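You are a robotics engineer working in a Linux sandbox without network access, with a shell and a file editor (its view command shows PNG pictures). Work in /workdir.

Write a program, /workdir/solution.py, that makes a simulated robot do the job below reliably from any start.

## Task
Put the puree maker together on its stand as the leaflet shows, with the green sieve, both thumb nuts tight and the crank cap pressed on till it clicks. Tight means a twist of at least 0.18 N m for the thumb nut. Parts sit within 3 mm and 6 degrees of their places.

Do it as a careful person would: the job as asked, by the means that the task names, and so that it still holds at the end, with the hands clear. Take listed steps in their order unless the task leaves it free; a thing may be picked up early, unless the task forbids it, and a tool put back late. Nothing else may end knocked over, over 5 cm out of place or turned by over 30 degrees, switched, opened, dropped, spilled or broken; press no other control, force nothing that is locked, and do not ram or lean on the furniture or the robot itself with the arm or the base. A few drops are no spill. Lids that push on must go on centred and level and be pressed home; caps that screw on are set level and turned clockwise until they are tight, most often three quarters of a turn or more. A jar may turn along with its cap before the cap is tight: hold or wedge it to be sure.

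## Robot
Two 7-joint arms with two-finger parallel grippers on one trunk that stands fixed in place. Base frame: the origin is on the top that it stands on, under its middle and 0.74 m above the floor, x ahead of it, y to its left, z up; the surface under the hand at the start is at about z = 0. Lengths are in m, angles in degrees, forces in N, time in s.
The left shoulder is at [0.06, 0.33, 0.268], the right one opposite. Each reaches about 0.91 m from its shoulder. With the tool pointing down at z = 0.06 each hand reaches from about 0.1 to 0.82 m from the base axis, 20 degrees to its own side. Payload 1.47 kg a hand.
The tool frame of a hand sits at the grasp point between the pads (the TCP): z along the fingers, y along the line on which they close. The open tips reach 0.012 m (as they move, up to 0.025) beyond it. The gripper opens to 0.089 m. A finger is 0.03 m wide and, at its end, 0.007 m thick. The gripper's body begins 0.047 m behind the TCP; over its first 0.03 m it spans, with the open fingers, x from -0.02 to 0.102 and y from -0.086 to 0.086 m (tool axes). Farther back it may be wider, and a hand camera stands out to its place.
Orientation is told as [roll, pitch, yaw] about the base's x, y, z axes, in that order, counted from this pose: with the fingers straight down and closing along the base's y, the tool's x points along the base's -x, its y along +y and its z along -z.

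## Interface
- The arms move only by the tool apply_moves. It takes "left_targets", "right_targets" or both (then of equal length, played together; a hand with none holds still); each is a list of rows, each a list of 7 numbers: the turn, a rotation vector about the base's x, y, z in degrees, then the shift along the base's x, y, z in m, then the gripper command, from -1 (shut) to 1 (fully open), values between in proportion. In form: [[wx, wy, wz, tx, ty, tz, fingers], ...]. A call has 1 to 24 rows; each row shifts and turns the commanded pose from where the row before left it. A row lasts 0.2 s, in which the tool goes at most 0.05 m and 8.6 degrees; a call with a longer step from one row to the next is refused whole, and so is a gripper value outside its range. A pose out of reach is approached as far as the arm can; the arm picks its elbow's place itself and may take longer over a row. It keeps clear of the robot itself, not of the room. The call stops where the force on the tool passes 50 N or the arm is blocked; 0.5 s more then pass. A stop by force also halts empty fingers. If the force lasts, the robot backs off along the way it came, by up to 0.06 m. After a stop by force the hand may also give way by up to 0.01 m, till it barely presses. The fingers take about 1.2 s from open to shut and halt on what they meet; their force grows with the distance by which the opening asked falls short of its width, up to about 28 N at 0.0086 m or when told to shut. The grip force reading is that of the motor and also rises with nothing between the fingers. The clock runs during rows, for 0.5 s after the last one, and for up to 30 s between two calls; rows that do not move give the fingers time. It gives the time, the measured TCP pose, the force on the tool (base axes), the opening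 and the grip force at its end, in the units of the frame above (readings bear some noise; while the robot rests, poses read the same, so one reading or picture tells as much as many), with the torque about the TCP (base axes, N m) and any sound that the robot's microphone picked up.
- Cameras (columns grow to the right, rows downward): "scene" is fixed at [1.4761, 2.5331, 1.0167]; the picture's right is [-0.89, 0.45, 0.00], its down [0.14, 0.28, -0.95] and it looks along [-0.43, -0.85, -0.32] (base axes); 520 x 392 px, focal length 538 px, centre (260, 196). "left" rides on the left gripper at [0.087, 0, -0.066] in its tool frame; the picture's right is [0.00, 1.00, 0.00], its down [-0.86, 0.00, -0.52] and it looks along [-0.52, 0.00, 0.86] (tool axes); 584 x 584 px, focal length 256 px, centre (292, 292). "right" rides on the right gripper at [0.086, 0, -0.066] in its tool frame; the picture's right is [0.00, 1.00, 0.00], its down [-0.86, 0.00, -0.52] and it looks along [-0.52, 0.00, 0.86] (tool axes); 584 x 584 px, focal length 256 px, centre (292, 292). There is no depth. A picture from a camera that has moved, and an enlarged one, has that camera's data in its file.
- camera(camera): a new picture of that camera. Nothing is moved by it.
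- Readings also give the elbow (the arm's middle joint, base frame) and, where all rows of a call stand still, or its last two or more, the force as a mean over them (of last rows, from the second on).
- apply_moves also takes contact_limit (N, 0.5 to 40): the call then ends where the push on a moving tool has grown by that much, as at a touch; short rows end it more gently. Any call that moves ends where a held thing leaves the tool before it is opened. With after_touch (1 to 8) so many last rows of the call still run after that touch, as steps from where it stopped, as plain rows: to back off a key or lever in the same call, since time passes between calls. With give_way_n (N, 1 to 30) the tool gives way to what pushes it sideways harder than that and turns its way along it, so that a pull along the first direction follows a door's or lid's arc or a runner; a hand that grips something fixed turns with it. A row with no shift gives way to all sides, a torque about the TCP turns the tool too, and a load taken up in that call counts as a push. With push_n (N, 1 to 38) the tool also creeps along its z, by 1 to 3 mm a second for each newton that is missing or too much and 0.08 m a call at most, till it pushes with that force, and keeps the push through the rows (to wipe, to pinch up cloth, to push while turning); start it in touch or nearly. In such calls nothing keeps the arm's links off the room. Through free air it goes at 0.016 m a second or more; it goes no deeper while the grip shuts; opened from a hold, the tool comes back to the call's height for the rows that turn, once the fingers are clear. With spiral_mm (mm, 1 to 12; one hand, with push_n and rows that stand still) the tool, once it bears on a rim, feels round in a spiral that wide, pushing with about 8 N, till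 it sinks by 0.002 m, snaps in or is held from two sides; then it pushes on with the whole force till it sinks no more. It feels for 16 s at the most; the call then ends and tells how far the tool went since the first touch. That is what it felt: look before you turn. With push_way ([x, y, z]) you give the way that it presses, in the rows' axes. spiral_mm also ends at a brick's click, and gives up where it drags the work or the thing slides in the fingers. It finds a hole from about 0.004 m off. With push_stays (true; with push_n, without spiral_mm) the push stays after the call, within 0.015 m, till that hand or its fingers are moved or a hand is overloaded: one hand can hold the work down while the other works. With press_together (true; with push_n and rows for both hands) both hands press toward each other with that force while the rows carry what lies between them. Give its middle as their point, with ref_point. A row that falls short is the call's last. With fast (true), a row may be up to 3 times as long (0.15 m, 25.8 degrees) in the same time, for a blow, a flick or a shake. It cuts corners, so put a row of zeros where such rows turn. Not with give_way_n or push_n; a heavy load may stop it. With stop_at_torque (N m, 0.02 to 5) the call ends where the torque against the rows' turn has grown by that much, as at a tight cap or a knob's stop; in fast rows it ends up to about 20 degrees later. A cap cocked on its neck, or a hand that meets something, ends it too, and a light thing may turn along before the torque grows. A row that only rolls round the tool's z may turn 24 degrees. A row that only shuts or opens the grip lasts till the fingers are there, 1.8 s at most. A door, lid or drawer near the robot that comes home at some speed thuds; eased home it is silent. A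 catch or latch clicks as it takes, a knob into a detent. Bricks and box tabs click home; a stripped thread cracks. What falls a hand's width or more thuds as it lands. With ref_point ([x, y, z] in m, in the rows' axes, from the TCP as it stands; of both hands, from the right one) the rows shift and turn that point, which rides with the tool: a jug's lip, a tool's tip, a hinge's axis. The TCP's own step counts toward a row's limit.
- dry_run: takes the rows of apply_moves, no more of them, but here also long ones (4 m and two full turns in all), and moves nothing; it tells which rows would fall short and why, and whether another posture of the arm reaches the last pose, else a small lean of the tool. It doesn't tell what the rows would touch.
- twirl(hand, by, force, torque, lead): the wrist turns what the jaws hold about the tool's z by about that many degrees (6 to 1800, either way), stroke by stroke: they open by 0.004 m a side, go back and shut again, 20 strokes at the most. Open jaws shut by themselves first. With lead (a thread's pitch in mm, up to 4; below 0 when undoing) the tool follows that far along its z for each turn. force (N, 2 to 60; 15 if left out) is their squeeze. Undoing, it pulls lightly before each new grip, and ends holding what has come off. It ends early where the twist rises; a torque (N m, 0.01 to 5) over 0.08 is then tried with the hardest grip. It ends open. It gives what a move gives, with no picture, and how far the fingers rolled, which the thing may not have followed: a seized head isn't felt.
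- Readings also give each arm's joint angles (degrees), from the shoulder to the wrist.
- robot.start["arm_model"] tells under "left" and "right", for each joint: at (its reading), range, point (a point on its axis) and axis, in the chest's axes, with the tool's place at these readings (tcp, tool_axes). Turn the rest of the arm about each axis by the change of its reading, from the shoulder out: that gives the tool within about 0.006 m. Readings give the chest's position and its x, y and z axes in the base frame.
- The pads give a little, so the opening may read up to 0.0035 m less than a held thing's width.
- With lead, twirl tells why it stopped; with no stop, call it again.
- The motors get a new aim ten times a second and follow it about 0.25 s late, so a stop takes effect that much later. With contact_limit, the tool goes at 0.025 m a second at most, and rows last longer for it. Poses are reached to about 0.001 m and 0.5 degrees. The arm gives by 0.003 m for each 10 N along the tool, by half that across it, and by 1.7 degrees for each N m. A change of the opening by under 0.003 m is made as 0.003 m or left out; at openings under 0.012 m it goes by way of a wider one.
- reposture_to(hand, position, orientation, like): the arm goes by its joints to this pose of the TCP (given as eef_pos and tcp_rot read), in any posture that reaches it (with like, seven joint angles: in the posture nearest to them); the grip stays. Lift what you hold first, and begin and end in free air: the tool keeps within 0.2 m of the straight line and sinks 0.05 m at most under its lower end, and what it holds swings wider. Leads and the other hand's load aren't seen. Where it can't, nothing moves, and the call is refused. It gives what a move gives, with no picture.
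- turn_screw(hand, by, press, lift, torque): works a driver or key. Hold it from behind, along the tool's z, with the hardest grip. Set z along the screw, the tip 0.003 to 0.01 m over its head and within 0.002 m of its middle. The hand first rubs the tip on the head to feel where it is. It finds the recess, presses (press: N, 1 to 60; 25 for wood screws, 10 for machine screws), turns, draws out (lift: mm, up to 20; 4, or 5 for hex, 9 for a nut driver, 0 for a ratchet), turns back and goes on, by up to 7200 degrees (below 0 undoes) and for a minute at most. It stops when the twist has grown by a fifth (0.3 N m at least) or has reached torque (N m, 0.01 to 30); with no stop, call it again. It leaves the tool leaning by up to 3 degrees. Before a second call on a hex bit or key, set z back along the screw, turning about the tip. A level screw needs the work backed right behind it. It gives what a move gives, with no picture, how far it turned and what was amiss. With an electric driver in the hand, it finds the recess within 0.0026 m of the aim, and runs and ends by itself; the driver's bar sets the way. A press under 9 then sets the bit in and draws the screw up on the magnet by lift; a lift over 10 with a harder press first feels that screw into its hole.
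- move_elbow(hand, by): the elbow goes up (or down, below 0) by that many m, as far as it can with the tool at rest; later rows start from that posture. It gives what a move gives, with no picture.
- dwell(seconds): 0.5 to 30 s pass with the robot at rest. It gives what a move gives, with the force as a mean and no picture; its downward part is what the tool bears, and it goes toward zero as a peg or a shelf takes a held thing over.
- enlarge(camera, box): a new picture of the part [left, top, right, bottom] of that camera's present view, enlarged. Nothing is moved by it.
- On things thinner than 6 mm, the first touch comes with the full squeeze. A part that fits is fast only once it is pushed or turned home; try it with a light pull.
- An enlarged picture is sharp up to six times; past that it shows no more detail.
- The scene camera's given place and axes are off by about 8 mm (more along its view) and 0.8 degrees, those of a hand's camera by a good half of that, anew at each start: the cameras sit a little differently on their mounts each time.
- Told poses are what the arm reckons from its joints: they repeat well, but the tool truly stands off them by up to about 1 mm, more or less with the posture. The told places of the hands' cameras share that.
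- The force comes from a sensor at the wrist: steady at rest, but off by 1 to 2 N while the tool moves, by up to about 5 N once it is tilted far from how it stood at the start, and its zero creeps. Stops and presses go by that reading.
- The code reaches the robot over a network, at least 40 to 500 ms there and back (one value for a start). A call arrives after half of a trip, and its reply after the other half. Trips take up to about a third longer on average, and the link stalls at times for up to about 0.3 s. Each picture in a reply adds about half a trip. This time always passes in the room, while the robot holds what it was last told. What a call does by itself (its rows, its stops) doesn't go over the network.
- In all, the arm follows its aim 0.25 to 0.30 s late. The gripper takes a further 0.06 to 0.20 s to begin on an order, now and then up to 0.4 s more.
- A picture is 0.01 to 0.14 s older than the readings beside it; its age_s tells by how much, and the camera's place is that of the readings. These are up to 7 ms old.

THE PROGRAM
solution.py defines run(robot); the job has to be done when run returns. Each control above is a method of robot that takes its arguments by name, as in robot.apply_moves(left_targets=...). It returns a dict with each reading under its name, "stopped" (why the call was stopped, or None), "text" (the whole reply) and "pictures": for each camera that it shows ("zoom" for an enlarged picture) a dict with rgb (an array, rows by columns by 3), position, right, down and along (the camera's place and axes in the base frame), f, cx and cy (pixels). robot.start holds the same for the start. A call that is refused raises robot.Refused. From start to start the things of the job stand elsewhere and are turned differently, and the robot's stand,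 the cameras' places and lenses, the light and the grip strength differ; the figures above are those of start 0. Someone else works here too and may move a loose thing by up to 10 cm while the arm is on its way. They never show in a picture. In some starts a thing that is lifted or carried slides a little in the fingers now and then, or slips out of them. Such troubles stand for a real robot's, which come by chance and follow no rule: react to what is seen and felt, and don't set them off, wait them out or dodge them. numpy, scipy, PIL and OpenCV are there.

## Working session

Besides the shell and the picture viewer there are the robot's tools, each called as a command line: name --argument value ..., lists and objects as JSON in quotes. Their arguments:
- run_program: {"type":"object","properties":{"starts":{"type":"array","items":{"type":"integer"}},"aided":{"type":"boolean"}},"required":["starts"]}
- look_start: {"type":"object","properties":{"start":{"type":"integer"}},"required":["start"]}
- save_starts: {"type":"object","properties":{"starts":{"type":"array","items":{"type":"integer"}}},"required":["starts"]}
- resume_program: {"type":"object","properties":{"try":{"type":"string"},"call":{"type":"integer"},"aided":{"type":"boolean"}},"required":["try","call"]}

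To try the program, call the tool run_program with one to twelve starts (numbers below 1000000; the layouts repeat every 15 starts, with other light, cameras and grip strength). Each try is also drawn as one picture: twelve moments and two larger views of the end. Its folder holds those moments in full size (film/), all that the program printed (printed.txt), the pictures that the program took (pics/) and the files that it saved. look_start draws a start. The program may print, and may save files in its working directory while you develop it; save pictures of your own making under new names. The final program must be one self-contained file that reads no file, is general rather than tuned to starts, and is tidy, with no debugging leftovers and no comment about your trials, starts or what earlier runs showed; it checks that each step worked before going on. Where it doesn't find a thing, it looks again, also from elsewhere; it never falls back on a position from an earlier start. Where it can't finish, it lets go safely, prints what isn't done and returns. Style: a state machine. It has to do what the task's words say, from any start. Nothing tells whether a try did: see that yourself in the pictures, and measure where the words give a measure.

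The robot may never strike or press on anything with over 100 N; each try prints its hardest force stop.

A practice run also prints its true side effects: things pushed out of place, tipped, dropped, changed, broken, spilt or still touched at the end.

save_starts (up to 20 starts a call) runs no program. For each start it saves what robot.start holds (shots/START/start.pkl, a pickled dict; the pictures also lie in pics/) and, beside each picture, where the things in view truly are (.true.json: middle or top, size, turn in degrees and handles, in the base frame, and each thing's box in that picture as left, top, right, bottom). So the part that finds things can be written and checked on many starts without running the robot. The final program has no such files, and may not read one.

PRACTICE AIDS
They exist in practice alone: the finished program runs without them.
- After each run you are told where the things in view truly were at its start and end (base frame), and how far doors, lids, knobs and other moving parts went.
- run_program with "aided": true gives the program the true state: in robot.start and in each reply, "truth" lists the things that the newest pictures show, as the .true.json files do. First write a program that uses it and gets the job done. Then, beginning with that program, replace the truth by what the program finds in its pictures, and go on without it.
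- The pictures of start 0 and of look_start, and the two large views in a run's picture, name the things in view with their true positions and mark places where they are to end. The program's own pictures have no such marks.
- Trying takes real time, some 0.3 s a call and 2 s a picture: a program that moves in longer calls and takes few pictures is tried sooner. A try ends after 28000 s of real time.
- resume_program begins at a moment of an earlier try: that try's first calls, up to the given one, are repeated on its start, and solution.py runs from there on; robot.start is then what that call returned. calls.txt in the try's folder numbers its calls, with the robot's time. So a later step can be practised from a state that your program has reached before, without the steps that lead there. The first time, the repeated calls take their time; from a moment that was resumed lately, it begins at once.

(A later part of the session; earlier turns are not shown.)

```bash
cd /workdir && cat src/f_hand.py src/e_scene.py
```

```text
# ---------------------------------------------------------------- the hands

FULL_OPENING = 0.089
CEILING = 0.305  # Nothing on the table stands nearly as high.
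SIDES = {"left": 1, "right": -1}
# Parked, each hand is out at its side and the shoulder's housing points to the back.
PARKED = {"left": rad([-70, 0, 160, 85, 0, 95, 0]), "right": rad([-90, 0, 0, 85, 0, 95, 0])}


class Hand:
    """One arm with its gripper and camera, its latest readings and sound, and the postures that did not work out."""

    def __init__(self, robot, side, team):
        self.robot, self.side, self.team = robot, side, team
        self.arm = Arm(robot.start["arm_model"][side], robot.start["chest position"])
        self.mount, self.gain, self.stand = Pose(), np.ones(3, np.float32), None
        self.shunned, self.sound = [], None
        self.read(robot.start)
        self.grip = min(1.0, 2 * self.width / FULL_OPENING - 1)
        self.first_picture = robot.start["pictures"][side]
        self.lens = self.pose.inverse() @ told_pose(self.first_picture)

    def read(self, reply):
        side = self.side
        turned = Rotation.from_euler("xyz", reply[side + "_tcp_rot"], degrees=True)
        self.pose = Pose(reply[side + "_eef_pos"], turned.as_matrix() @ TOOL_DOWN)
        self.q = rad(reply[side + "_joint angles"]) * self.arm.sign
        self.force, self.width = np.array(reply[side + "_contact_force"]), reply[side + "_width"]
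        self.reply, self.sound = reply, reply.get("heard") or self.sound

    def call(self, control, **arguments):
        """Run a control of the robot; True unless it was stopped."""
        self.read(getattr(self.robot, control)(**arguments))
        return not self.reply["stopped"]

    def rows(self, path, step):
        rows, here = [], self.pose
        for goal in path:
            shift, spin = goal.p - here.p, deg(rotvec(goal.R @ here.R.T))
            count = int(max(1, np.ceil(norm(shift) / step), np.ceil(norm(spin) / 8)))
            rows += [np.r_[spin / count, shift / count, self.grip].tolist()] * count
            here = goal
        return rows

    def play(self, rows, **options):
        return all(self.call("apply_moves", **{self.side + "_targets": rows[i:i + 24]}, **options)
                   for i in range(0, len(rows), 24))

    def move(self, *path, step=0.04, **options):
        """Follow a path of poses; True if the hand got to its end."""
        return self.play(self.rows(path, step), **options) and self.near(path[-1], 0.004, 2.5)

    def stay(self, count=1, **options):
        return self.play([[0, 0, 0, 0, 0, 0, self.grip]] * count, **options)

    def can_follow(self, *path):
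        rows = [[*deg(rotvec(b.R @ a.R.T)).tolist(), *(b.p - a.p).tolist(), self.grip]
                for a, b in zip((self.pose, *path), path)]
        try:
            return "fall short" not in self.robot.dry_run(**{self.side + "_targets": rows})["text"]
        except self.robot.Refused:
            return False

    def touch(self, goal, gently=False):
        """Go slowly toward a pose; True if something was met on the way."""
        step, force = (0.002, 3) if gently else (0.04, 5)
        return not self.play(self.rows([goal], step), contact_limit=force)

    def near(self, goal, distance, angle):
        return norm(goal.p - self.pose.p) < distance and norm(rotvec(goal.R @ self.pose.R.T)) < rad(angle)

    def set_opening(self, width):
        self.grip = float(np.clip(2 * width / FULL_OPENING - 1, -1, 1))
        self.stay()

    def reposture(self, q):
        """Go by the joints to a posture, by way of upright ones if the hand would dip; False if that fails.

        The arm may not take a posture exactly as asked, so the way is chosen anew at every stop.
        """
        def upright(q):
            return np.array([q[0], 0, q[2], rad(85), 0, rad(95), q[6]])

        def lowest(vias):
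            stops = [self.q, *vias, q]
            return min(level, *(self.arm.lowest(np.linspace(a, b, 25)) for a, b in zip(stops, stops[1:])))

        level = min(CEILING, self.arm.lowest(np.array([self.q, q])))
        for _ in range(5):
            vias = max([], [upright(q)], [upright(self.q)], [upright(self.q), upright(q)], key=lowest)
            note("  reposture", self.side, len(vias), lowest(vias), deg(self.q).round(), deg(q).round()) if lowest(vias) < CEILING or _ > 2 else None
            if lowest(vias) < level - 0.015 or not self.swing_to([*vias, q][0]):
                return False
            if not vias:
                return True
        return False

    def swing_to(self, q):
        """Turn the joints evenly to a posture, in legs that keep the tool near a straight line."""
        track = self.arm.forward(np.linspace(self.q, q, 25))[2]
        legs = int(np.ceil(np.sqrt(norm(track - np.linspace(track[0], track[-1], 25)).max() / 0.1)))
        for via in np.linspace(self.q, q, legs + 1)[1:]:
            path = [self.arm.tool(joints) for joints in np.linspace(self.q, via, 9)[1:]]
            try:
                done = self.call("reposture_to", hand=self.side, position=path[-1].p.tolist(),
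                                 orientation=path[-1].orientation.tolist(), like=deg(via * self.arm.sign).tolist())
            except self.robot.Refused:
                done = self.can_follow(*path) and self.move(*path)
                note("  BY ROWS", done, deg(self.q - via).round())
            if not done:
                return False
        return True

    def balance(self, views):
        """Set the camera's colour gain by the wood of the table."""
        table = np.stack(np.meshgrid(np.arange(0.1, 0.5, 0.01), np.arange(-0.4, 0.4, 0.01), 0), -1).reshape(1, -1, 3)
        rgb = np.concatenate([view.sample(view.raw, view.project(table))[0] for view in views])
        self.gain = WOOD / np.median(rgb[(rgb[:, 0] > 1.08 * rgb[:, 1]) & (rgb[:, 1] > 1.08 * rgb[:, 2])], 0)

    def frame(self, points, margin):
        """The square part of the camera's picture that shows the points."""
        picture = self.first_picture
        local = (self.pose @ self.lens @ self.mount).inverse()(points)
        scale, size = picture["f"] / np.maximum(local[:, 2:], 0.02), len(picture["rgb"])
        pixels = (picture["cx"], picture["cy"]) + scale * local[:, :2]
        low, high = (pixels - scale * margin).min(0).clip(0, size), (pixels + scale * margin).max(0).clip(0, size)
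        width = int(np.clip((high - low).max(), size / 6 + 1, size))
        left, top = np.clip((low + high - width) / 2, 0, size - width).astype(int).tolist()
        return [left, top, left + width, top + width]

    def look(self, points=None, margin=0.008):
        """A view of the hand's camera, enlarged on the points if some are given."""
        if points is None:
            picture = self.robot.camera(camera=self.side)["pictures"][self.side]
        else:
            picture = self.robot.enlarge(camera=self.side, box=self.frame(points, margin))["pictures"]["zoom"]
        self.pose = told_pose(picture) @ self.lens.inverse()
        return View(picture, self, np.concatenate([hand.arm.limbs(hand.q) for hand in self.team]))


# ---------------------------------------------------------------- the table

def sheet(across, up):
    """Points in the plane of the leaflet, whose frame lies mid its lower edge with x to the back."""
    across, up = (grid.ravel() for grid in np.meshgrid(across, up))
    return np.c_[0.155 * up, 0.21 * across, 0.265 * up]


LEAFLET_HULL = np.r_[sheet([-1, 1], [0, 1]), slab(0, 0.2, 0.21, 0.0)]
LEAFLET_CLOUD = np.r_[sheet(np.linspace(-1, 1, 22), np.linspace(0, 1, 18)), Solid(slab(0, 0.2, 0.21, 0.01)).border()[0]]


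def find_leaflet(views, stand):
    """The pose of the leaflet, which faces the stand, and how well it fits."""
    maps = [(view.colours["light"] - view.colours["wood"]) * view.open_table() for view in views]

    def best(candidates, inset):
        span = np.linspace(0.05, 0.95, 6)
        inner = np.r_[sheet([inset - 1, 1 - inset], span), sheet(2 * span - 1, [inset, 1 - inset])]
        outer = np.r_[sheet([-inset - 1, 1 + inset], span), sheet(2 * span - 1, [-inset, 1 + inset])]
        points = np.r_[inner, outer * (1, 1, 0) + np.maximum(outer[:, 2:], 0) * UP]
        points = points @ np.swapaxes(turn(2, candidates[:, 2]), 1, 2) + candidates[:, None] * (1, 1, 0)
        seen = sum(view.sample(paper, view.project(points)) for view, paper in zip(views, maps))
        scores = (seen[:, :len(inner)] - seen[:, len(inner):]).mean(1)
        return candidates[scores.argmax()], scores.max()

    way, distance, skew = (grid.ravel() for grid in np.meshgrid(
        rad(np.arange(0, 360, 6)), np.arange(0.12, 0.5, 0.03), rad(np.arange(-48, 49, 8))))
    found, score = best(np.c_[stand.p[:2] + distance[:, None] * np.c_[np.cos(way), np.sin(way)], way + skew], 0.15)
    around = np.stack(np.meshgrid(*[np.arange(-3, 4)] * 3), -1).reshape(-1, 3)
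    for step in (0.008, 0.003):
        found, _ = best(found + around * (step, step, 3 * step), 10 * step)
    return Pose.level(*found[:2], 0, found[2]), score


@dataclass(eq=False)
class Thing:
    """A thing, where it is, and how it lies there; its rest is None while that is in doubt."""
    name: str
    shape: Shape
    rest: Rest
    pose: Pose = None
    mounted: bool = False
    false_spots: list = field(default_factory=list)

    @property
    def hulls(self):
        return [self.pose(solid.corners) for solid in self.shape.solids]

    @property
    def cloud(self):
        return self.pose(self.shape.corners if self.pose.tilt > 0.5 else self.shape.cloud)

    @property
    def skin(self):
        return self.pose(self.shape.skin)

    @property
    def askew(self):
        return self.rest not in (None, *self.shape.rests)

    @property
    def middle(self):
        return self.pose(self.rest.pose.inverse().p) if self.rest else self.cloud.mean(0)


class Scene:
    """What is known of the things on the table."""

    def __init__(self, feet):
        self.leaflet, self.feet = None, feet
        self.columns = np.concatenate([disc(radius, z, *foot, sides=40) for z in np.arange(0.02, 0.2, 0.03)
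                                       for foot, radius in [((0, 0), 0.038)] + [(foot, 0.072) for foot in feet]])
        self.things = [Thing(name, shape, shape.rests[0]) for name, shape in (
            ("stand", STAND), ("crock", CROCK), ("hopper", HOPPER), ("bowl", BOWL), ("green sieve", SIEVE),
            ("red sieve", COARSE_SIEVE), ("bridge bar", BAR), ("paddle", PADDLE), ("crank", CRANK),
            ("first thumb nut", NUT), ("second thumb nut", NUT), ("crank cap", CAP))]
        self.stand = self.things[0]
        self.stand.mounted = True

    def __getitem__(self, name):
        return next(thing for thing in self.things if thing.name == name)

    def floor(self, points):
        """The height of what is under points: the stand's plate or the table."""
        beyond = np.maximum(0, abs(self.stand.pose.inverse()(points)[..., :2]) - (0.09, 0.04))
        return PLATE_TOP * (norm(beyond) < 0.0255)

    def match(self, shape, rests, views, masks, middle, half, cell=None):
        """The best score, pose and rest of a shape lying within a square about a point.

        Only in a small square is it known from where the views see it, so that its sides count.
        """
        cell, middle, loose = cell or shape.cell, middle * (1, 1, 0), shape is not STAND
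        steps = np.arange(-half - shape.radius - 0.03, half + shape.radius + 0.03, cell)
        grid = np.stack(np.broadcast_arrays(middle[0] + steps, middle[1] + steps[:, None], 0), -1)
        grid[..., 2] = self.floor(grid) if loose else 0
        maps = [view.colours[shape.colour] - view.colours["wood"] - loose * view.colours["mint"] for view in views]
        plans = np.array([view.sample(shown * mask, view.project(grid + shape.level * UP))
                          for view, shown, mask in zip(views, maps, masks)])
        rows, columns = np.nonzero(plans.max(0) > 0.5)
        best = 0.0, Pose(), rests[0]
        if not len(rows):
            return best
        pad = int(shape.radius / cell) + 6
        part = np.s_[max(rows.min() - pad, 0):rows.max() + pad, max(columns.min() - pad, 0):columns.max() + pad]
        allowed = (abs(grid[part] - middle)[..., :2] <= half).all(2)
        eyes = [view.camera.p - middle if half <= NEARBY else 10 * UP for view in views]
        for rest in rests:
            for yaw in shape.yaws(rest, cell):
                pose = Pose.level(0, 0, 0, yaw) @ rest.pose
                scores = allowed * np.mean([
                    cv2.filter2D(plan[part], -1, shape.template(pose, eye, cell), borderType=cv2.BORDER_CONSTANT)
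                    for plan, eye in zip(plans, eyes)], 0)
                if scores.max() > best[0]:
                    best = scores.max(), pose.shifted(grid[part].reshape(-1, 3)[scores.argmax()]), rest
        return best

    def search(self, thing, views, masks, middle=None, half=0.6, least=0.6):
        """Where a thing shows best in the views, or None; by default anywhere below the cameras."""
        shape, found = thing.shape, []
        rests = [thing.rest] if thing.rest else shape.rests
        for view, mask in zip(views, masks):
            mask = mask.copy()
            for spot in thing.false_spots:
                view.cover(mask, spot)
            around = view.camera.p if middle is None else middle
            score, pose, rest = self.match(shape, rests, [view], [mask], around, half)
            if score > 0.45 and half > NEARBY:
                score, pose, rest = self.match(shape, rests, [view], [mask], pose(rest.pose.inverse().p), NEARBY)
            found.append((score, pose, rest, view))
        score, pose, rest, view = max(found, key=lambda item: item[0])
        if score < least:
            return None
        refined, quality = (pose, 0) if rest.tip else locate(shape, [view], pose)
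        return refined if quality > 0.5 else pose

    def search_askew(self, thing, views, middle, half):
        """The pose of a thing about a point, whatever it leans or lies on, or None."""
        if thing.shape in (NUT, CAP):  # Their edges do not tell their tilt.
            return None
        masks = [view.open_table() for view in views]
        for (view, mask), hull in product(zip(views, masks), [self.leaflet(LEAFLET_HULL), *thing.false_spots]):
            view.cover(mask, hull)
        table = np.stack(np.meshgrid(*[np.arange(-half, half, 0.01)] * 2, 0), -1).reshape(-1, 3) + middle * (1, 1, 0)
        points = np.unique(np.r_[table, self.obstacles(but=thing)].round(2), axis=0)
        return locate_askew(thing.shape, views, masks, points[abs(points - middle)[:, :2].max(1) < half])

    def settled(self, shape, pose):
        """The pose and rest of a shape found in some pose, put right if it lies in one of its usual ways."""
        for rest in shape.rests:
            ground = min((pose @ twin @ rest.pose.inverse() for twin in shape.twins), key=lambda ground: ground.tilt)
            floor = self.floor(ground.p)
            if ground.tilt < rad(12 if rest.tip else 6) and abs(ground.p[2] - floor) < 0.005:
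                return Pose.level(*ground.p[:2], floor, ground.yaw) @ rest.pose, rest
        return pose, shape.rest(deg(pose.tilt), deg(np.arctan2(pose.R[2, 1], -pose.R[2, 0])))

    def identify(self, thing, views):
        """Tell from close views how a thing lies; False if it is not there."""
        shape = thing.shape
        if found := self.search_askew(thing, views, thing.middle, 0.05):
            pose, rest = self.settled(shape, found)
        else:
            masks = [view.open_table() for view in views]
            score, pose, rest = self.match(shape, shape.rests, views, masks, thing.middle, 0.025, shape.cell / 2)
            note("  match", score)
            if score < 0.55:
                return False
        refined, quality = (pose, 0) if rest.tip else locate(shape, views, pose)
        thing.pose, thing.rest = refined if quality > 0.4 else pose, rest
        note("  EXAMINE", len(views), "askew" * thing.askew, rest.tip, rest.roll, pose.p, deg(pose.yaw))
        return True

    def find_stand(self, views):
        """Find the stand and the leaflet, whose side of it is its back; False unless both show."""
        pose = self.search(self.stand, views, [view.open_table() for view in views])
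        if pose is None:
            return False
        self.leaflet, score = find_leaflet(views, pose)
        note("leaflet", score)
        self.stand.pose = pose @ Pose.level(0, 0, 0, np.pi * (pose.inverse()(self.leaflet.p)[1] < 0))
        return score > 2

    def calibrate(self, hand, views):
        """Fit a camera's mount, and the stand's pose as that arm sees it, to views from all round; False if bad."""
        stand, hand.mount = self.stand, Pose()
        seen = [self.search(stand, [view], [view.open_table()], stand.pose.p, 0.06) or stand.pose for view in views]
        middle = np.mean([pose.p for pose in seen], 0)
        spin = np.median([wrap(pose.yaw - stand.pose.yaw, np.pi) for pose in seen])
        shift = np.mean([(middle - pose.p) @ view.told.R for pose, view in zip(seen, views)], 0)

        def standing(x):
            return Pose.level(*middle[:2] + x[6:8], 0, stand.pose.yaw + spin + x[8])

        x, quality = fit(STAND, views, lambda x, view: (view.told @ nudge(x)).inverse() @ standing(x),
                         [0.004] * 3 + [0.008] * 3 + [0.01, 0.01, 0.03],
                         (0.016, 0.012, 0.008, 0.004, 0.002, 0.001, 0.001), np.r_[shift, np.zeros(6)])
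        note("cal", hand.side, x[:6] * 1000, standing(x).p * 1000, deg(standing(x).yaw), quality)
        if quality > 0.55:
            hand.mount, hand.stand, stand.pose = nudge(x), standing(x), standing(x)
        return quality > 0.55

    def update(self, views):
        """Find the things on the table: where they were, else close by, else anywhere; large ones first.

        Gives those that have turned up or moved.
        """
        masks, moved = [view.open_table() for view in views], []

        def cover(hulls):
            for (view, mask), hull in product(zip(views, masks), hulls):
                view.cover(mask, hull)

        def shows(thing):
            return max(view.sample(mask, view.project(thing.cloud[None])).mean() for view, mask in zip(views, masks))

        cover([self.leaflet(LEAFLET_HULL)])
        fixed = [thing for thing in self.things if thing.mounted or thing.pose and thing.askew]
        cover([hull for thing in fixed for hull in thing.hulls if hull[:, 2].max() > PLATE_TOP])
        pending = [thing for thing in self.things if thing not in fixed]
        for half in (0.015, 0.13, None):
            for thing in [thing for thing in pending if (thing.pose is None) == (half is None)]:
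                before, shape = thing.pose, thing.shape
                if before is None:
                    found = self.search(thing, views, masks)
                else:
                    found = self.search(thing, views, masks, thing.middle, half, 0.6 if shows(thing) > 0.9 else 0.8)
                if found is None:
                    continue
                if before and found.tilt < 0.5:
                    spin = wrap(found.yaw - before.yaw, shape.repeat) if shape.repeat else 0
                    found = Pose.level(*found.p, before.yaw + spin)
                if before is None or cKDTree(before(shape.cloud)).query(found(shape.cloud))[0].max() > 0.012:
                    moved.append(thing)
                thing.pose = found
                pending.remove(thing)
                cover(thing.hulls)
        return moved

    def obstacles(self, but=None):
        """Points on all things but one."""
        skins = [thing.skin for thing in self.things if thing.pose and thing is not but]
        return np.concatenate(skins + [self.leaflet(LEAFLET_CLOUD), self.columns])

    def free_spots(self, thing, count):
        """Poses at the best few places on the table with room all round for a thing and the hand."""
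        known = np.array([*self.feet, self.leaflet.p[:2], *(other.pose.p[:2] for other in self.things if other.pose)])
        spots = np.stack(np.meshgrid(np.arange(0, 0.7, 0.02), np.arange(-0.7, 0.7, 0.02)), -1).reshape(-1, 2)
        spots = spots[Delaunay(known).find_simplex(spots) >= 0]
        points = np.r_[self.obstacles(but=thing), self.stand.pose.at_height(0.07)(HOPPER.cloud)]
        room = np.min([cKDTree(points[points[:, 2] > z, :2]).query(spots)[0] - max(thing.shape.radius + 0.025, need)
                       for z, need in ((-1, 0.05), (0.06, 0.09))], 0)
        reach = np.min([abs(norm(spots - foot) - 0.38) for foot in self.feet], 0)
        merit = 4 * np.minimum(room, 0.03) - reach - 0.3 * norm(spots - self.stand.pose.p[:2])
        chosen = []
        for spot in spots[np.argsort(-merit)][room[np.argsort(-merit)] > -0.015]:
            if len(chosen) < count and all(norm(spot - other) > 0.05 for other in chosen):
                chosen.append(spot)
        return [Pose.level(*spot, 0, yaw) for spot in chosen for yaw in rad(np.arange(0, 360, 45))]
```

```bash
cd /workdir && cat t_dev.py && cat off.py && cat rv.py && ./lg.sh 039_225 "PADDLE|held|touch|carried" 200 | tail -20; ls runs | tail -15; cat src/d_view.py
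```

```text
import pickle as _pk, os as _os
_LOG=open('log.txt','w'); _N=[0]; _JOB=[None]; _T=[0]
def _fmt(a):
    if isinstance(a,np.ndarray): return '['+' '.join(_fmt(x) for x in a.ravel().tolist())+']'
    if isinstance(a,(float,np.floating)): return f'{a:.4f}' if 0<abs(a)<0.1 and abs(a*1e4-round(a*1e4))<1e-6 else f'{a:.1f}' if abs(a)>1 else f'{a:.2f}'
    if isinstance(a,(list,tuple)): return '('+', '.join(_fmt(x) for x in a)+')'
    return str(a)
def note(*a):
    a=['touched' if isinstance(x,str) and 'as much as was asked' in x else x for x in a]
    print(f'{_T[0]:.0f}s c{_C[0]} v{_N[0]}',*[_fmt(x) for x in a],file=_LOG,flush=True)
_C=[0]
class _Proxy:
    def __init__(s,r): s._r=r; s.start=r.start; s.Refused=r.Refused; s.truth=None
    def __getattr__(s,n):
        f=getattr(s._r,n)
        def g(**k):
            _C[0]+=1
            try: r=f(**k)
            except s.Refused as e: note('REFUSED',n,str(e)[:200]); raise
            if 't' in r: _T[0]=r['t']
            if 'truth' in r: s.truth=r['truth']
            if r.get('pictures'): s.pic=next(iter(r['pictures'].values()))
            extra={k:v for k,v in r.items() if not k.startswith(('left_','right_','chest','stopped')) and 'joints allow' not in k and 'stops so far' not in k and 'hardest press' not in k and 'times; it' not in k and k not in('t','text','stopped','pictures','truth','taken')}
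            if n not in('dry_run',) and (extra or (r.get('stopped') and 'as much as was asked' not in r['stopped'])): note('   *',n,(r.get('stopped') or '')[:140],str(extra)[:260])
            if n=='dry_run' and 'short' in r['text']: note('   * dry',r['text'][:160])
            return r
        return g
_look=Hand.look
def _look2(self,points=None,margin=0.008):
    v=_look(self,points,margin); _N[0]+=1; j=_JOB[0]
    _os.makedirs('v',exist_ok=True); pic=dict(self.robot.pic); cv2.imwrite(f'v/{_N[0]:03d}.png',pic.pop('rgb')[...,::-1])
    P=lambda p:None if p is None else (p.p,p.R)
    import sys; fn=[sys._getframe(i).f_code.co_name for i in(1,2)]
    _pk.dump(dict(pic=pic,side=self.side,tool=P(self.pose),width=self.width,limbs=v.limbs,mount=P(self.mount),gain=self.gain,stand=P(self.stand),truth=self.robot.truth,fn=fn,
        step=j.todo[0].name if j.todo else None,held=P(j.held),things={t.name:(P(t.pose),0) for t in j.scene.things},leaflet=P(j.scene.leaflet),goal=P(j.plan.goal) if j.plan else None),open(f'v/{_N[0]:03d}.pkl','wb'))
    return v
Hand.look=_look2
def run(robot):
    _JOB[0]=Job(_Proxy(robot))
    _JOB[0].run(); note('end')
# offline helpers on top of core
import pickle,json,glob,time
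from core import *
from dev import hcat,vcat,save
np.set_printoptions(precision=4,suppress=True,linewidth=170)
_st=pickle.load(open('shots/0/start.pkl','rb')); ARMS={k:Arm(_st['arm_model'][k],_st['chest position']) for k in('left','right')}
class FH:
    def __init__(s,side): s.side=side; s.mount=Pose(); s.gain=np.ones(3,np.float32); s.q=None; s.shunned=[]; s.lens=Pose((.087,0,-.066)); s.arm=ARMS[side]
def mkview(pic,rd,h):
    h.pose=Pose(rd[h.side+'_eef_pos'],Rotation.from_euler('xyz',rd[h.side+'_tcp_rot'],degrees=True).as_matrix()@TOOL_DOWN); h.width=rd[h.side+'_width']
    h.q=rad(rd[h.side+'_joint angles'])
    limbs=np.concatenate([ARMS[k].limbs(rad(rd[k+'_joint angles'])*ARMS[k].sign) for k in ARMS]); v=View(pic,h,limbs); v.rgb=pic['rgb']; return v
def truth(s):
    T={}
    for f in glob.glob(f'shots/{s%15}/pics/000_*.true.json'):
        for t in json.load(open(f))['things']: T[(t['name'],tuple(t['centre']))]=t
    return list(T.values())
def draw(view,shape,pose,reach=0.0007,im=None):
    im=view.rgb.copy() if im is None else im
    m=view.open_part(); loc=view.camera.inverse()@pose
    for c in cv2.findContours((m<.5).astype(np.uint8),cv2.RETR_LIST,cv2.CHAIN_APPROX_SIMPLE)[0]: cv2.polylines(im,[c],True,(0,255,255),1)
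    pts,at,n,ok=view.edges(shape,loc,reach,m); px=view.pixels(loc(pts)); r=abs(((px-at)*n).sum(1))
    for p,a,o,e in zip(px,at,ok,r):
        cv2.circle(im,tuple(np.round(p*4).astype(int)),6,(0,0,255) if o and e<1.5+.0001*view.f/loc.p[2] else (255,0,255),-1,cv2.LINE_AA,2)
    return im
from off import *
import sys
SH={t.name:t.shape for t in Scene([(0,0)]).things}
def P(x): return None if x is None else Pose(*x)
def rundir(r): return 'runs/'+r.replace('_','_start') if '_' in r else sorted(glob.glob(f'runs/{r}*'))[-1]
def getv(run,n):
    d=pickle.load(open(f'{rundir(run)}/v/{n:03d}.pkl','rb')); h=FH(d['side']); h.mount=P(d['mount']); h.gain=d['gain']; h.pose=P(d['tool']); h.width=d['width']; h.stand=P(d['stand'])
    pic=dict(d['pic']); pic['rgb']=cv2.imread(f'{rundir(run)}/v/{n:03d}.png')[...,::-1].copy(); v=View(pic,h,d['limbs']); v.rgb=pic['rgb']; v.d=d; return v
def label(im,t): im=np.ascontiguousarray(im); cv2.putText(im,t,(4,18),0,.6,(255,0,255),2); return im
def sheet_(ims,cols=4,size=470,out='tmp/a.png'):
    ims=[cv2.resize(i,(size,size),interpolation=cv2.INTER_AREA) for i in ims]; save(out,vcat([hcat(ims[i:i+cols]) for i in range(0,len(ims),cols)]))
if __name__=='__main__':
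    ims=[]
    for n in map(int,sys.argv[2:]):
        v=getv(sys.argv[1],abs(n)); im=v.rgb; d=v.d
        if n>0 and d['step']:
            pose=v.tool@P(d['held']) if d['held'] is not None and d['fn'][0] in('measure_held',) and v.width<.03 else P(d['things'][d['step']][0])
            if d['fn'][1]=='release': pose=P(d['goal'])
            if pose: im=draw(v,SH[d['step']],pose)
        ims.append(label(im,f"{abs(n)} {d['fn'][0][:7]} {d['fn'][1]}"))
    sheet_(ims,min(4,len(ims)),470 if len(ims)>3 else 584)
def scene_of(run,n):
    d=getv(run,n).d; sc=Scene([a.shoulder[:2] for a in ARMS.values()]); sc.leaflet=P(d['leaflet'])
    for t in sc.things: t.pose=P(d['things'][t.name][0])
    hands=[FH(k) for k in ARMS]
    for h in hands: h.arm=ARMS[h.side]; h.stand=sc.stand.pose
    return sc,hands,next(s for s in STEPS if s.name==d['step'])
038_start222
038_start223
038_start224
039_start225
039_start226
039_start227
039_start228
039_start229
039_start230
039_start231
039_start232
039_start233
039_start234
039_start237
039_start238


# ---------------------------------------------------------------- seeing

WOOD = np.array([147.0, 110.0, 74.5], np.float32)
CUBE = np.array([(x, y, z) for x in (0, 1) for y in (0, 1) for z in (0, 1)])
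BALL = np.concatenate([arc(np.cos(a), np.sin(a), rad(np.arange(0, 360, 30))) for a in rad([-60, -30, 0, 30, 60])])
NEARBY = 0.035
PLANAR, ASKEW = (0.01, 0.01, 1e-6, 1e-6, 1e-6, 0.3), (0.004, 0.004, 0.004, 0.1, 0.1, 0.1)
MAST = np.array([(0, 0, z, 0.045) for z in np.arange(0, 0.6, 0.04)])


def ramp(x, zero, one):
    return np.clip((x - zero) / (one - zero), 0, 1)


def tip_depth(width):
    """How far the fingertips reach beyond the TCP at an opening."""
    return np.interp(width, [0, 0.011, 0.027, 0.045, 0.068, 0.089], [0.0247, 0.0253, 0.0252, 0.0238, 0.0197, 0.0124])


@lru_cache(maxsize=64)
def gripper_boxes(width):
    """The fingers and the body as boxes (lowest and highest corner) in the tool frame."""
    w, tip = width / 2, tip_depth(width)
    finger = np.array([[(-0.015, w, -0.05), (0.015, w + 0.007, tip)],
                       [(-0.015, w, -0.05), (0.015, w + 0.013, tip - 0.009)],
                       [(-0.017, w, -0.05), (0.017, w + 0.03, tip - 0.038)],
                       [(-0.02, w, -0.06), (0.02, w + 0.046, tip - 0.052)]])
    body = [[(-0.03, -0.052, -0.085), (0.03, 0.052, -0.047)]]
    return np.concatenate([finger, np.sort(finger * (1, -1, 1), 1), body])


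def told_pose(picture):
    axes = np.c_[picture["right"], picture["down"], picture["along"]]
    return Pose(picture["position"], Rotation.from_matrix(axes).as_matrix())


class View:
    """One picture of a hand camera, with the spheres (x, y, z, radius) that the arms filled then."""

    def __init__(self, picture, hand, limbs):
        self.told = told_pose(picture)
        self.f, self.centre = picture["f"], np.array([picture["cx"], picture["cy"]]) - 0.5
        self.raw = cv2.GaussianBlur(np.asarray(picture["rgb"], np.float32), (0, 0), 0.8)
        self.hand, self.tool, self.width, self.limbs = hand, hand.pose, hand.width, limbs

    @property
    def camera(self):
        return self.told @ self.hand.mount

    def pixels(self, local):
        return self.centre + self.f * local[..., :2] / np.maximum(local[..., 2:], 0.004)

    def project(self, points):
        return self.pixels(self.camera.inverse()(points))

    def sample(self, image, pixels):
        pixels = pixels.astype(np.float32)
        return cv2.remap(image, pixels[..., 0], pixels[..., 1], cv2.INTER_LINEAR)

    def cover(self, mask, points, margin=2):
        """Clear the mask where the convex hull of the points shows."""
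        pixels = self.project(points).clip(-20000, 20000)
        hull = cv2.convexHull(np.round(pixels).astype(np.int32))
        cv2.fillConvexPoly(mask, hull, 0)
        cv2.polylines(mask, [hull], True, 0, 2 * margin)

    def open_part(self):
        """A mask of the pixels that the gripper does not hide."""
        mask = np.ones(self.raw.shape[:2], np.float32)
        for low, high in gripper_boxes(self.width):
            self.cover(mask, self.tool(low + CUBE * (high - low)), 4)
        return mask

    def open_table(self):
        """A mask of the pixels that no part of the robot hides."""
        mask = self.open_part()
        mask[:2], mask[-2:], mask[:, :2], mask[:, -2:] = 0, 0, 0, 0
        for sphere in np.r_[self.limbs, MAST]:
            if self.camera.inverse()(sphere[:3])[2] > sphere[3] + 0.03:
                self.cover(mask, sphere[:3] + sphere[3] * BALL)
        return mask

    @cached_property
    def colours(self):
        """How much each pixel belongs to each class of colour."""
        rgb = self.raw * self.hand.gain
        log, light = np.log(rgb + 8), rgb.mean(2)
        a, b = log[..., 0] - log[..., 1], log[..., 2] - log[..., 1]
        found = {
            "yellow": ramp(b, -0.65, -0.9) * ramp(a, -0.2, -0.05),
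            "red": ramp(a, 0.42, 0.6),
            "green": ramp(a, -0.1, -0.3) * ramp(b, -0.15, -0.23),
            "mint": ramp(a, -0.08, -0.14) * ramp(b, -0.25, -0.17) * ramp(b, 0.1, 0.02) * ramp(light, 45, 62),
            "blue": ramp(b - a, 0.2, 0.4) * ramp(b, 0.05, 0.12)}
        plain = 1 - np.max(list(found.values()), 0)
        warm = ramp(a - b, 0.2, 0.45)
        found["dark"] = plain * np.maximum((1 - warm) * ramp(light, 105, 80), ramp(light, 55, 40))
        found["light"] = plain * (1 - warm) * ramp(light, 80, 105)
        found["wood"] = plain * warm * ramp(light, 40, 55)
        return found

    def edges(self, shape, local, reach, mask):
        """Search across the shape's visible edges, the shape standing at `local` in the camera frame.

        Gives the model points, the edge pixels, their normals, and where an edge was found.
        """
        model, normals, tangents, tones, shown = shape.outline(local.inverse().p)
        points, normals = local(model), normals @ local.R.T
        pixels = self.pixels(points)
        along = unit(self.pixels(local(model + 1e-4 * tangents)) - pixels)
        across = along[:, ::-1] * (1, -1)
        across *= np.sign(((self.pixels(points + 1e-4 * normals) - pixels) * across).sum(1))[:, None]
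        span = np.clip(reach * self.f / np.median(points[:, 2]), 3, 60)
        steps = np.arange(-span - 1, span + 1.1, 0.5)
        usable = shown & (self.sample(mask, pixels[None])[0] > 0.99)
        lines = pixels[:, None] + across[:, None] * steps[:, None]
        colours = sum(self.sample(self.raw, lines + k * along[:, None]) for k in (-1.5, 0, 1.5)) / 3
        profile = (colours * self.hand.gain * tones[:, None]).sum(2)
        clear = self.sample(mask, lines) > 0.99
        drop = (profile[:, :-4] - profile[:, 4:]) * clear[:, :-4] * clear[:, 4:]
        steps, rows = steps[2:-2], np.arange(len(points))
        best = np.argmax(drop * np.exp(-0.5 * (steps / span) ** 2), 1).clip(1, len(steps) - 2)
        a, b, c = (drop[rows, best + k] for k in (-1, 0, 1))
        offset = steps[best] + 0.5 * np.clip((c - a) / np.maximum(2 * (2 * b - a - c), 1e-6), -1, 1)
        strong = b > np.minimum(5, 1.5 + 0.05 * colours.mean((1, 2)))
        return model[usable], (pixels + across * offset[:, None])[usable], across[usable], strong[usable]


def fit(shape, views, place, spread, reaches, start=0):
    """Fit the parameters x of place(x, view), the shape's pose in that view's camera frame.

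    They are expected round 0 with the given spread.  Gives them, and the share of the edges that agree.
    """
    x, spread = np.zeros(len(spread)) + start, np.array(spread)
    masks = [view.open_part() for view in views]
    for reach in reaches:
        found = [view.edges(shape, place(x, view), reach, mask) for view, mask in zip(views, masks)]
        strong = np.concatenate([edges[3] for edges in found])
        if strong.sum() < 10:
            return x, 0.0
        scale = np.concatenate([np.full(len(edges[0]), place(x, view).p[2] / view.f)
                                for view, edges in zip(views, found)])

        def misses(x):
            return scale * np.concatenate([((view.pixels(place(x, view)(points)) - at) * normals).sum(1)
                                           for view, (points, at, normals, _) in zip(views, found)])

        noise = np.maximum(0.5 * scale, 0.0001)
        for _ in range(4):
            miss = misses(x)
            slope = np.stack([(misses(x + 1e-3 * step) - miss) / 1e-3 for step in np.diag(spread)], 1)
            weight = strong / noise ** 2 / (1 + (miss / np.maximum(noise, reach / 4)) ** 2) ** 2
            weight *= 30 * len(views) / strong.sum()
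            x = x - spread * np.linalg.solve(slope.T * weight @ slope + np.eye(len(x)),
                                             slope.T * weight @ miss + x / spread)
    return x, np.mean(strong & (abs(misses(x)) < 3 * noise + 0.0001))


def nudge(x):
    """The pose given by a shift and a rotation vector."""
    return Pose(x[:3], rotmat(x[3:6]))


def locate(shape, views, guess, spread=PLANAR, reaches=(0.006, 0.003, 0.0015, 0.0007, 0.0005)):
    """A shape's pose near a guess, and the share of its edges that agree."""
    spread = np.array(spread) * (1, 1, 1, 1, 1, 1 if shape.repeat else 1e-6)
    found = []
    for start in (guess @ spin for spin in shape.spins):
        x, quality = fit(shape, views, lambda x, view: view.camera.inverse() @ start @ nudge(x), spread, reaches)
        found.append((start @ nudge(x), quality))
    return max(found, key=lambda item: item[1])


def contrast(shape, views, masks, reach):
    """A function that rates many poses at once by how the shape stands out within `reach` of its edges.

    Poses that sink into the table lose; upright ones win a tie.
    """
    images = [cv2.GaussianBlur(np.dstack([view.raw * view.hand.gain, view.colours[shape.colour] * mask]), (0, 0),
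                               reach * view.f / (2 * view.camera.p[2])) for view, mask in zip(views, masks)]

    def rate(p, R):
        total = 0
        for view, image, mask in zip(views, images, masks):
            origins, turned = view.camera.inverse()(p)[:, None], view.camera.R.T @ R
            points, normals, _, tones, shown = shape.outline(-(origins @ turned)[:, 0])
            points, normals = points @ np.swapaxes(turned, 1, 2) + origins, normals @ np.swapaxes(turned, 1, 2)
            pixels = view.pixels(points)
            across = unit(view.pixels(points + 1e-4 * normals) - pixels) * reach * view.f / points[..., 2:]
            inner, outer = view.sample(image, pixels - across), view.sample(image, pixels + across)
            steps = np.clip(((inner - outer)[..., :3] * tones).sum(2) / 15, -0.3, 1)
            values = (steps + inner[..., 3] / 2 - outer[..., 3] / 4) * shown * view.sample(mask, pixels)
            total += values.sum(1) / shown.sum(1).clip(len(tones) / 3)
        lowest = (p[:, 2:] + R[:, 2] @ shape.corners[::4].T).min(1)
        return total / len(views) + 20 * np.minimum(0, lowest + 0.003) + 0.03 * R[:, 2, 2]

    return rate


def locate_askew(shape, views, masks, supports):
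    """The pose of a shape that lies at any tilt just above one of the given points, or None.

    Many poses are drawn at random, and the best of them climb in ever smaller steps.
    """
    along = np.cumsum(norm(np.diff(shape.edges[:, :3], axis=0)).clip(0, 0.006))
    few = shape.only(np.searchsorted(along, np.linspace(0, along[-1], 80)))
    centre, random = shape.corners.mean(0), np.random.default_rng(0)
    levers = np.sqrt(2 * (shape.corners.var(0).sum() - shape.corners.var(0)))
    rate = contrast(few, views, masks, 0.008)

    def draw(count):
        yaws, rolls = random.uniform(0, 2 * np.pi, (2, count))
        R = turn(2, yaws) @ turn(1, random.normal(0, 1.1, count)) @ turn(2, rolls)
        p = random.choice(supports, count) + random.normal(centre[2] * UP, 0.012, (count, 3)) - R @ centre
        return p, R, rate(p, R)

    p, R, scores = map(np.concatenate, zip(*(draw(1000) for _ in range(30 + len(supports) // 8))))
    for reach, count in ((0.008, 1500), (0.005, 600), (0.003, 250), (0.0015, 100)):
        best, rate = np.argsort(-scores)[:count], contrast(few, views, masks, reach)
        p, R, scores = p[best], R[best], rate(p[best], R[best])
        for _ in range(50):
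            shift, spin = random.normal(0, reach * random.uniform(0.1, 1.2, (count, 1)), (2, count, 3))
            new_R = R @ Rotation.from_rotvec(spin / levers).as_matrix()
            new_p = p + shift + (R - new_R) @ centre
            better = (new_scores := rate(new_p, new_R)) > scores
            p[better], R[better], scores[better] = new_p[better], new_R[better], new_scores[better]
    fits = [locate(shape, views, Pose(p[i], R[i]), ASKEW) for i in np.argsort(-scores)[:24:3]]
    scores = [quality + rate(pose.p[None], pose.R[None])[0] for pose, quality in fits]
    note("  askew", max(scores), fits[np.argmax(scores)][1], fits[np.argmax(scores)][0](centre), deg(fits[np.argmax(scores)][0].tilt))
    return fits[np.argmax(scores)][0] if max(scores) > (1.0 if len(views) > 2 else 1.1) else None
```

```bash
cd /workdir && cat lg.sh; grep -n -i -E "paddle|held|touch|carried|hover|down|\*" runs/039_start225/log.txt | cut -c1-220 | head -50
```

```text
#!/bin/bash
# lg.sh run [from-pattern]
f=runs/${1/_/_start}/log.txt
sed -n "/${2:-cal right}/,\$p" $f | sed 's/stopped in row [0-9]* (\w* hand)://; s/; the commanded pose is now the measured one//; s/(1 is at the shoulder)//; s/it sank and bears again, or is held from two sides/sank/; s/ tool went since the first touch//' | awk '/\* dry/{n++; if(n>2) next} !/\* dry/{n=0} {print}' | cut -c1-${3:-210}
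4:68s c43 v14 missing () early (paddle, second thumb nut)
9:110s c52 v16   hover [-0.93 -0.85] -1.1 0.92
10:115s c55 v17   down [-0.32 -0.19] -0.69 0.71
11:118s c58 v18   held 0.0268 1.00 [-0.20 0.16 0.44] [0.02 0.52 0.48] 4
12:123s c60 v18   carried True 0.0300 [-36 -7 35 -1 -1 8 1]
13:123s c61 v19   held 0.0268 1.00 [-0.18 -0.00 0.21] [0.04 -0.07 0.04] 4
14:125s c63 v19   touch [-0.41 0.29 -2.9] [0.30 -0.30 0.00]
17:141s c76 v22    * dry left hand would fall short: row 10, 11, 12, 13 (row 10: joint 2, 4 at its end (1 is at the shoulder); short by 0.026 m and 19.0 degrees; another posture of the 
18:141s c77 v22    * dry left hand would fall short: row 7, 8, 9, 10, 11, 12, 13 (row 7: joint 2, 4 at its end (1 is at the shoulder); short by 0.021 m and 12.0 degrees; another posture
19:141s c78 v22    * dry left hand would fall short: row 6, 7, 8, 9, 10 (row 6: joint 2, 4 at its end (1 is at the shoulder); short by 0.021 m and 16.0 degrees; another posture of the a
20:141s c79 v22    * dry left hand would fall short: row 7, 8, 9, 10, 11, 12, 13, 14, 15, 16, 17, 18, 19 (row 7: the arm would meet the robot's body; short by 0.027 m and 13.0 degrees; 
21:141s c80 v22    * dry left hand would fall short: row 9, 10, 11, 12, 13, 14, 15, 16, 17, 18, 19 (row 9: the arm would meet the robot's body; short by 0.028 m and 4.0 degrees; another
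22:141s c81 v22    * dry left hand would fall short: row 6, 7, 8, 9, 10, 11, 12, 13, 14, 15, 16, 17, 18, 19 (row 6: the arm would meet the robot's body; short by 0.011 m and 8.0 degrees
23:141s c82 v22    * dry left hand would fall short: row 7, 8, 9, 10, 11, 12, 13, 14, 15, 16, 17, 18, 19 (row 7: the arm would meet the robot's body; short by 0.021 m and 0.0 degrees; a
24:141s c83 v22    * dry left hand would fall short: row 6, 7, 8, 9, 10, 11, 12, 13, 14, 15, 16, 17, 18, 19 (row 6: the arm would meet the robot's body; short by 0.013 m and 4.0 degrees
25:141s c84 v22    * dry left hand would fall short: row 6, 7, 8, 9, 10, 11, 12, 13, 14, 15, 16, 17, 18, 19 (row 6: the arm would meet the robot's body; short by 0.026 m and 15.0 degree
26:141s c85 v22    * dry left hand would fall short: row 5, 6, 7, 8, 9, 10, 11, 12, 13, 14, 15, 16 (row 5: joint 2, 4 at its end (1 is at the shoulder); short by 0.009 m and 7.0 degrees
27:141s c86 v22    * dry left hand would fall short: row 6, 7, 8, 9, 10, 11, 12, 13, 14 (row 6: joint 2, 4 at its end (1 is at the shoulder); short by 0.021 m and 13.0 degrees; another 
28:148s c89 v23   hover [-1.1 -2.1] 17.8 1.00
29:153s c92 v24   down [0.39 0.53] 0.53 0.56
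30:156s c95 v25   held 0.0268 0.91 [-0.32 0.35 0.21] [-0.00 -0.22 -0.04] 4
31:156s c96 v25    * dry left hand would fall short: row 4, 5, 6, 7, 8, 9, 10 (row 4: joint 2, 4 at its end (1 is at the shoulder); short by 0.005 m and 3.0 degrees; another posture of 
32:156s c97 v25    * dry left hand would fall short: row 7, 8, 9, 10 (row 7: joint 2, 4 at its end (1 is at the shoulder); short by 0.012 m and 13.0 degrees; another posture of the arm 
33:156s c98 v25    * dry left hand would fall short: row 3, 4, 5, 6, 7, 8 (row 3: joint 2, 4 at its end (1 is at the shoulder); short by 0.009 m and 9.0 degrees; another posture of the 
34:156s c99 v25    * dry left hand would fall short: row 4, 5, 6, 7, 8, 9, 10, 11, 12, 13, 14, 15, 16 (row 4: the arm would meet the robot's body; short by 0.012 m and 7.0 degrees; anot
35:156s c100 v25    * dry left hand would fall short: row 7, 8, 9, 10, 11, 12, 13, 14, 15, 16 (row 7: the arm would meet the robot's body; short by 0.02 m and 16.0 degrees; another postu
36:156s c101 v25    * dry left hand would fall short: row 4, 5, 6, 7, 8, 9, 10, 11, 12, 13, 14, 15, 16 (row 4: the arm would meet the robot's body; short by 0.029 m and 26.0 degrees; ano
37:156s c102 v25    * dry left hand would fall short: row 4, 5, 6, 7, 8, 9, 10, 11, 12, 13, 14, 15, 16 (row 4: the arm would meet the robot's body; short by 0.029 m and 13.0 degrees; ano
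38:156s c103 v25    * dry left hand would fall short: row 4, 5, 6, 7, 8, 9, 10, 11, 12, 13, 14, 15, 16 (row 4: the arm would meet the robot's body; short by 0.025 m and 0.0 degrees; anot
39:156s c104 v25    * dry left hand would fall short: row 3, 4, 5, 6, 7, 8, 9, 10, 11, 12, 13, 14, 15, 16 (row 3: the arm would meet the robot's body; short by 0.012 m and 7.0 degrees; a
40:156s c105 v25    * dry left hand would fall short: row 3, 4, 5, 6, 7, 8, 9, 10, 11 (row 3: joint 2, 4 at its end (1 is at the shoulder); short by 0.016 m and 17.0 degrees; another pos
41:170s c108 v25   carried True 0.15 [-172 -116 134 -13 35 58 -46]
42:170s c109 v26   held 0.0268 1.00 [-0.10 0.06 0.21] [-0.66 -0.14 1.4] 4
43:174s c111 v26   touch [-0.40 -0.04 -2.8] [0.50 -0.10 -0.30]
45:194s c125 v28    * dry right hand would fall short: row 1, 2, 3, 4 (row 1: the arm would meet the other arm; short by 0.189 m and 0.0 degrees; another posture of the arm reaches the l
48:206s c132 v30   hover [0.62 -0.21] 0.00 1.00
49:211s c135 v31   down [0.20 0.25] 0.00 1.00
50:214s c138 v32   held 0.0228 0.92 [-0.33 0.85 0.12] [-0.03 -0.40 0.02] 2
51:218s c140 v32   carried True 0.0300 [-13 -4 20 0 -18 4 9]
52:218s c141 v33   held 0.0228 1.00 [0.17 -0.06 -0.15] [0.05 -0.05 0.00] 2
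53:221s c143 v33   touch [0.17 -0.46 -3.2] [0.30 0.10 -0.10]
58:301s c193 v48 missing () early (paddle, second thumb nut, crank cap)
59:350s c203 v49 PADDLE right cost 6.0 aside 13 [62 31 13 107 4 33 -45] [38 36 9 99 6 37 -50] ()
60:350s c204 v49    * dry right hand would fall short: row 1, 2, 3, 4 (row 1: the arm would meet the other arm; short by 0.161 m and 0.0 degrees; no clear posture reaches the last pose f
62:359s c207 v50 PADDLE right cost 6.0 aside 13 [58 33 16 104 4 37 120] [34 38 13 95 5 41 115] ()
63:359s c208 v50    * dry right hand would fall short: row 4 (row 4: the arm would meet the other arm; short by 0.012 m and 0.0 degrees; no clear posture reaches the last pose from here;
65:376s c215 v51 PADDLE left cost 7.2 aside 24 [-33 -20 9 166 2 58 -5] [-58 12 -1 130 -6 62 -10] ()
66:379s c219 v52   hover [0.04 -0.86] -0.25 0.50
67:384s c222 v53   down [-0.73 -0.07] -0.84 0.37
68:387s c225 v54   held 0.0112 0.35 [0.00 0.00 0.00] [0.00 0.00 0.00] 8
```

```bash
cd /workdir && sed -n 65,76p runs/039_start225/log.txt | cut -c1-260; export OMP_NUM_THREADS=1; python3 rv.py 039_225 53 54 55
```

```text
376s c215 v51 PADDLE left cost 7.2 aside 24 [-33 -20 9 166 2 58 -5] [-58 12 -1 130 -6 62 -10] ()
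379s c219 v52   hover [0.04 -0.86] -0.25 0.50
384s c222 v53   down [-0.73 -0.07] -0.84 0.37
387s c225 v54   held 0.0112 0.35 [0.00 0.00 0.00] [0.00 0.00 0.00] 8
392s c227 v54   carried False 0.0500 [15 -4 -16 -2 3 5 -3]
392s c228 v55   held 0.0080 0.35 [0.00 0.00 0.00] [0.00 0.00 0.00] 8
394s c230 v55    * apply_moves stopped in row 1 (left hand): the force on the tool passed its limit at 54 N (the readings are from after the stop); the commanded pose is n {}
394s c230 v55   touch [6.3 -9.6 33.6] [0.90 -0.20 6.1]
414s c241 v57 SECOND THUMB NUT right cost 11.9 aside 0 [56 36 1 102 -1 43 0] [49 45 -1 86 1 50 -20] (MOVED paddle)
418s c243 v58 SECOND THUMB NUT right cost 12.8 aside 0 [55 36 2 102 -2 43 0] [49 45 -1 86 1 50 -20] ()
422s c247 v59   hover [-0.18 0.42] -4.1 0.74
428s c249 v59   blocked [-0.02 0.11 -6.1] [0.09 -0.21 -0.38] [-0.20 -0.40 0.90]
```

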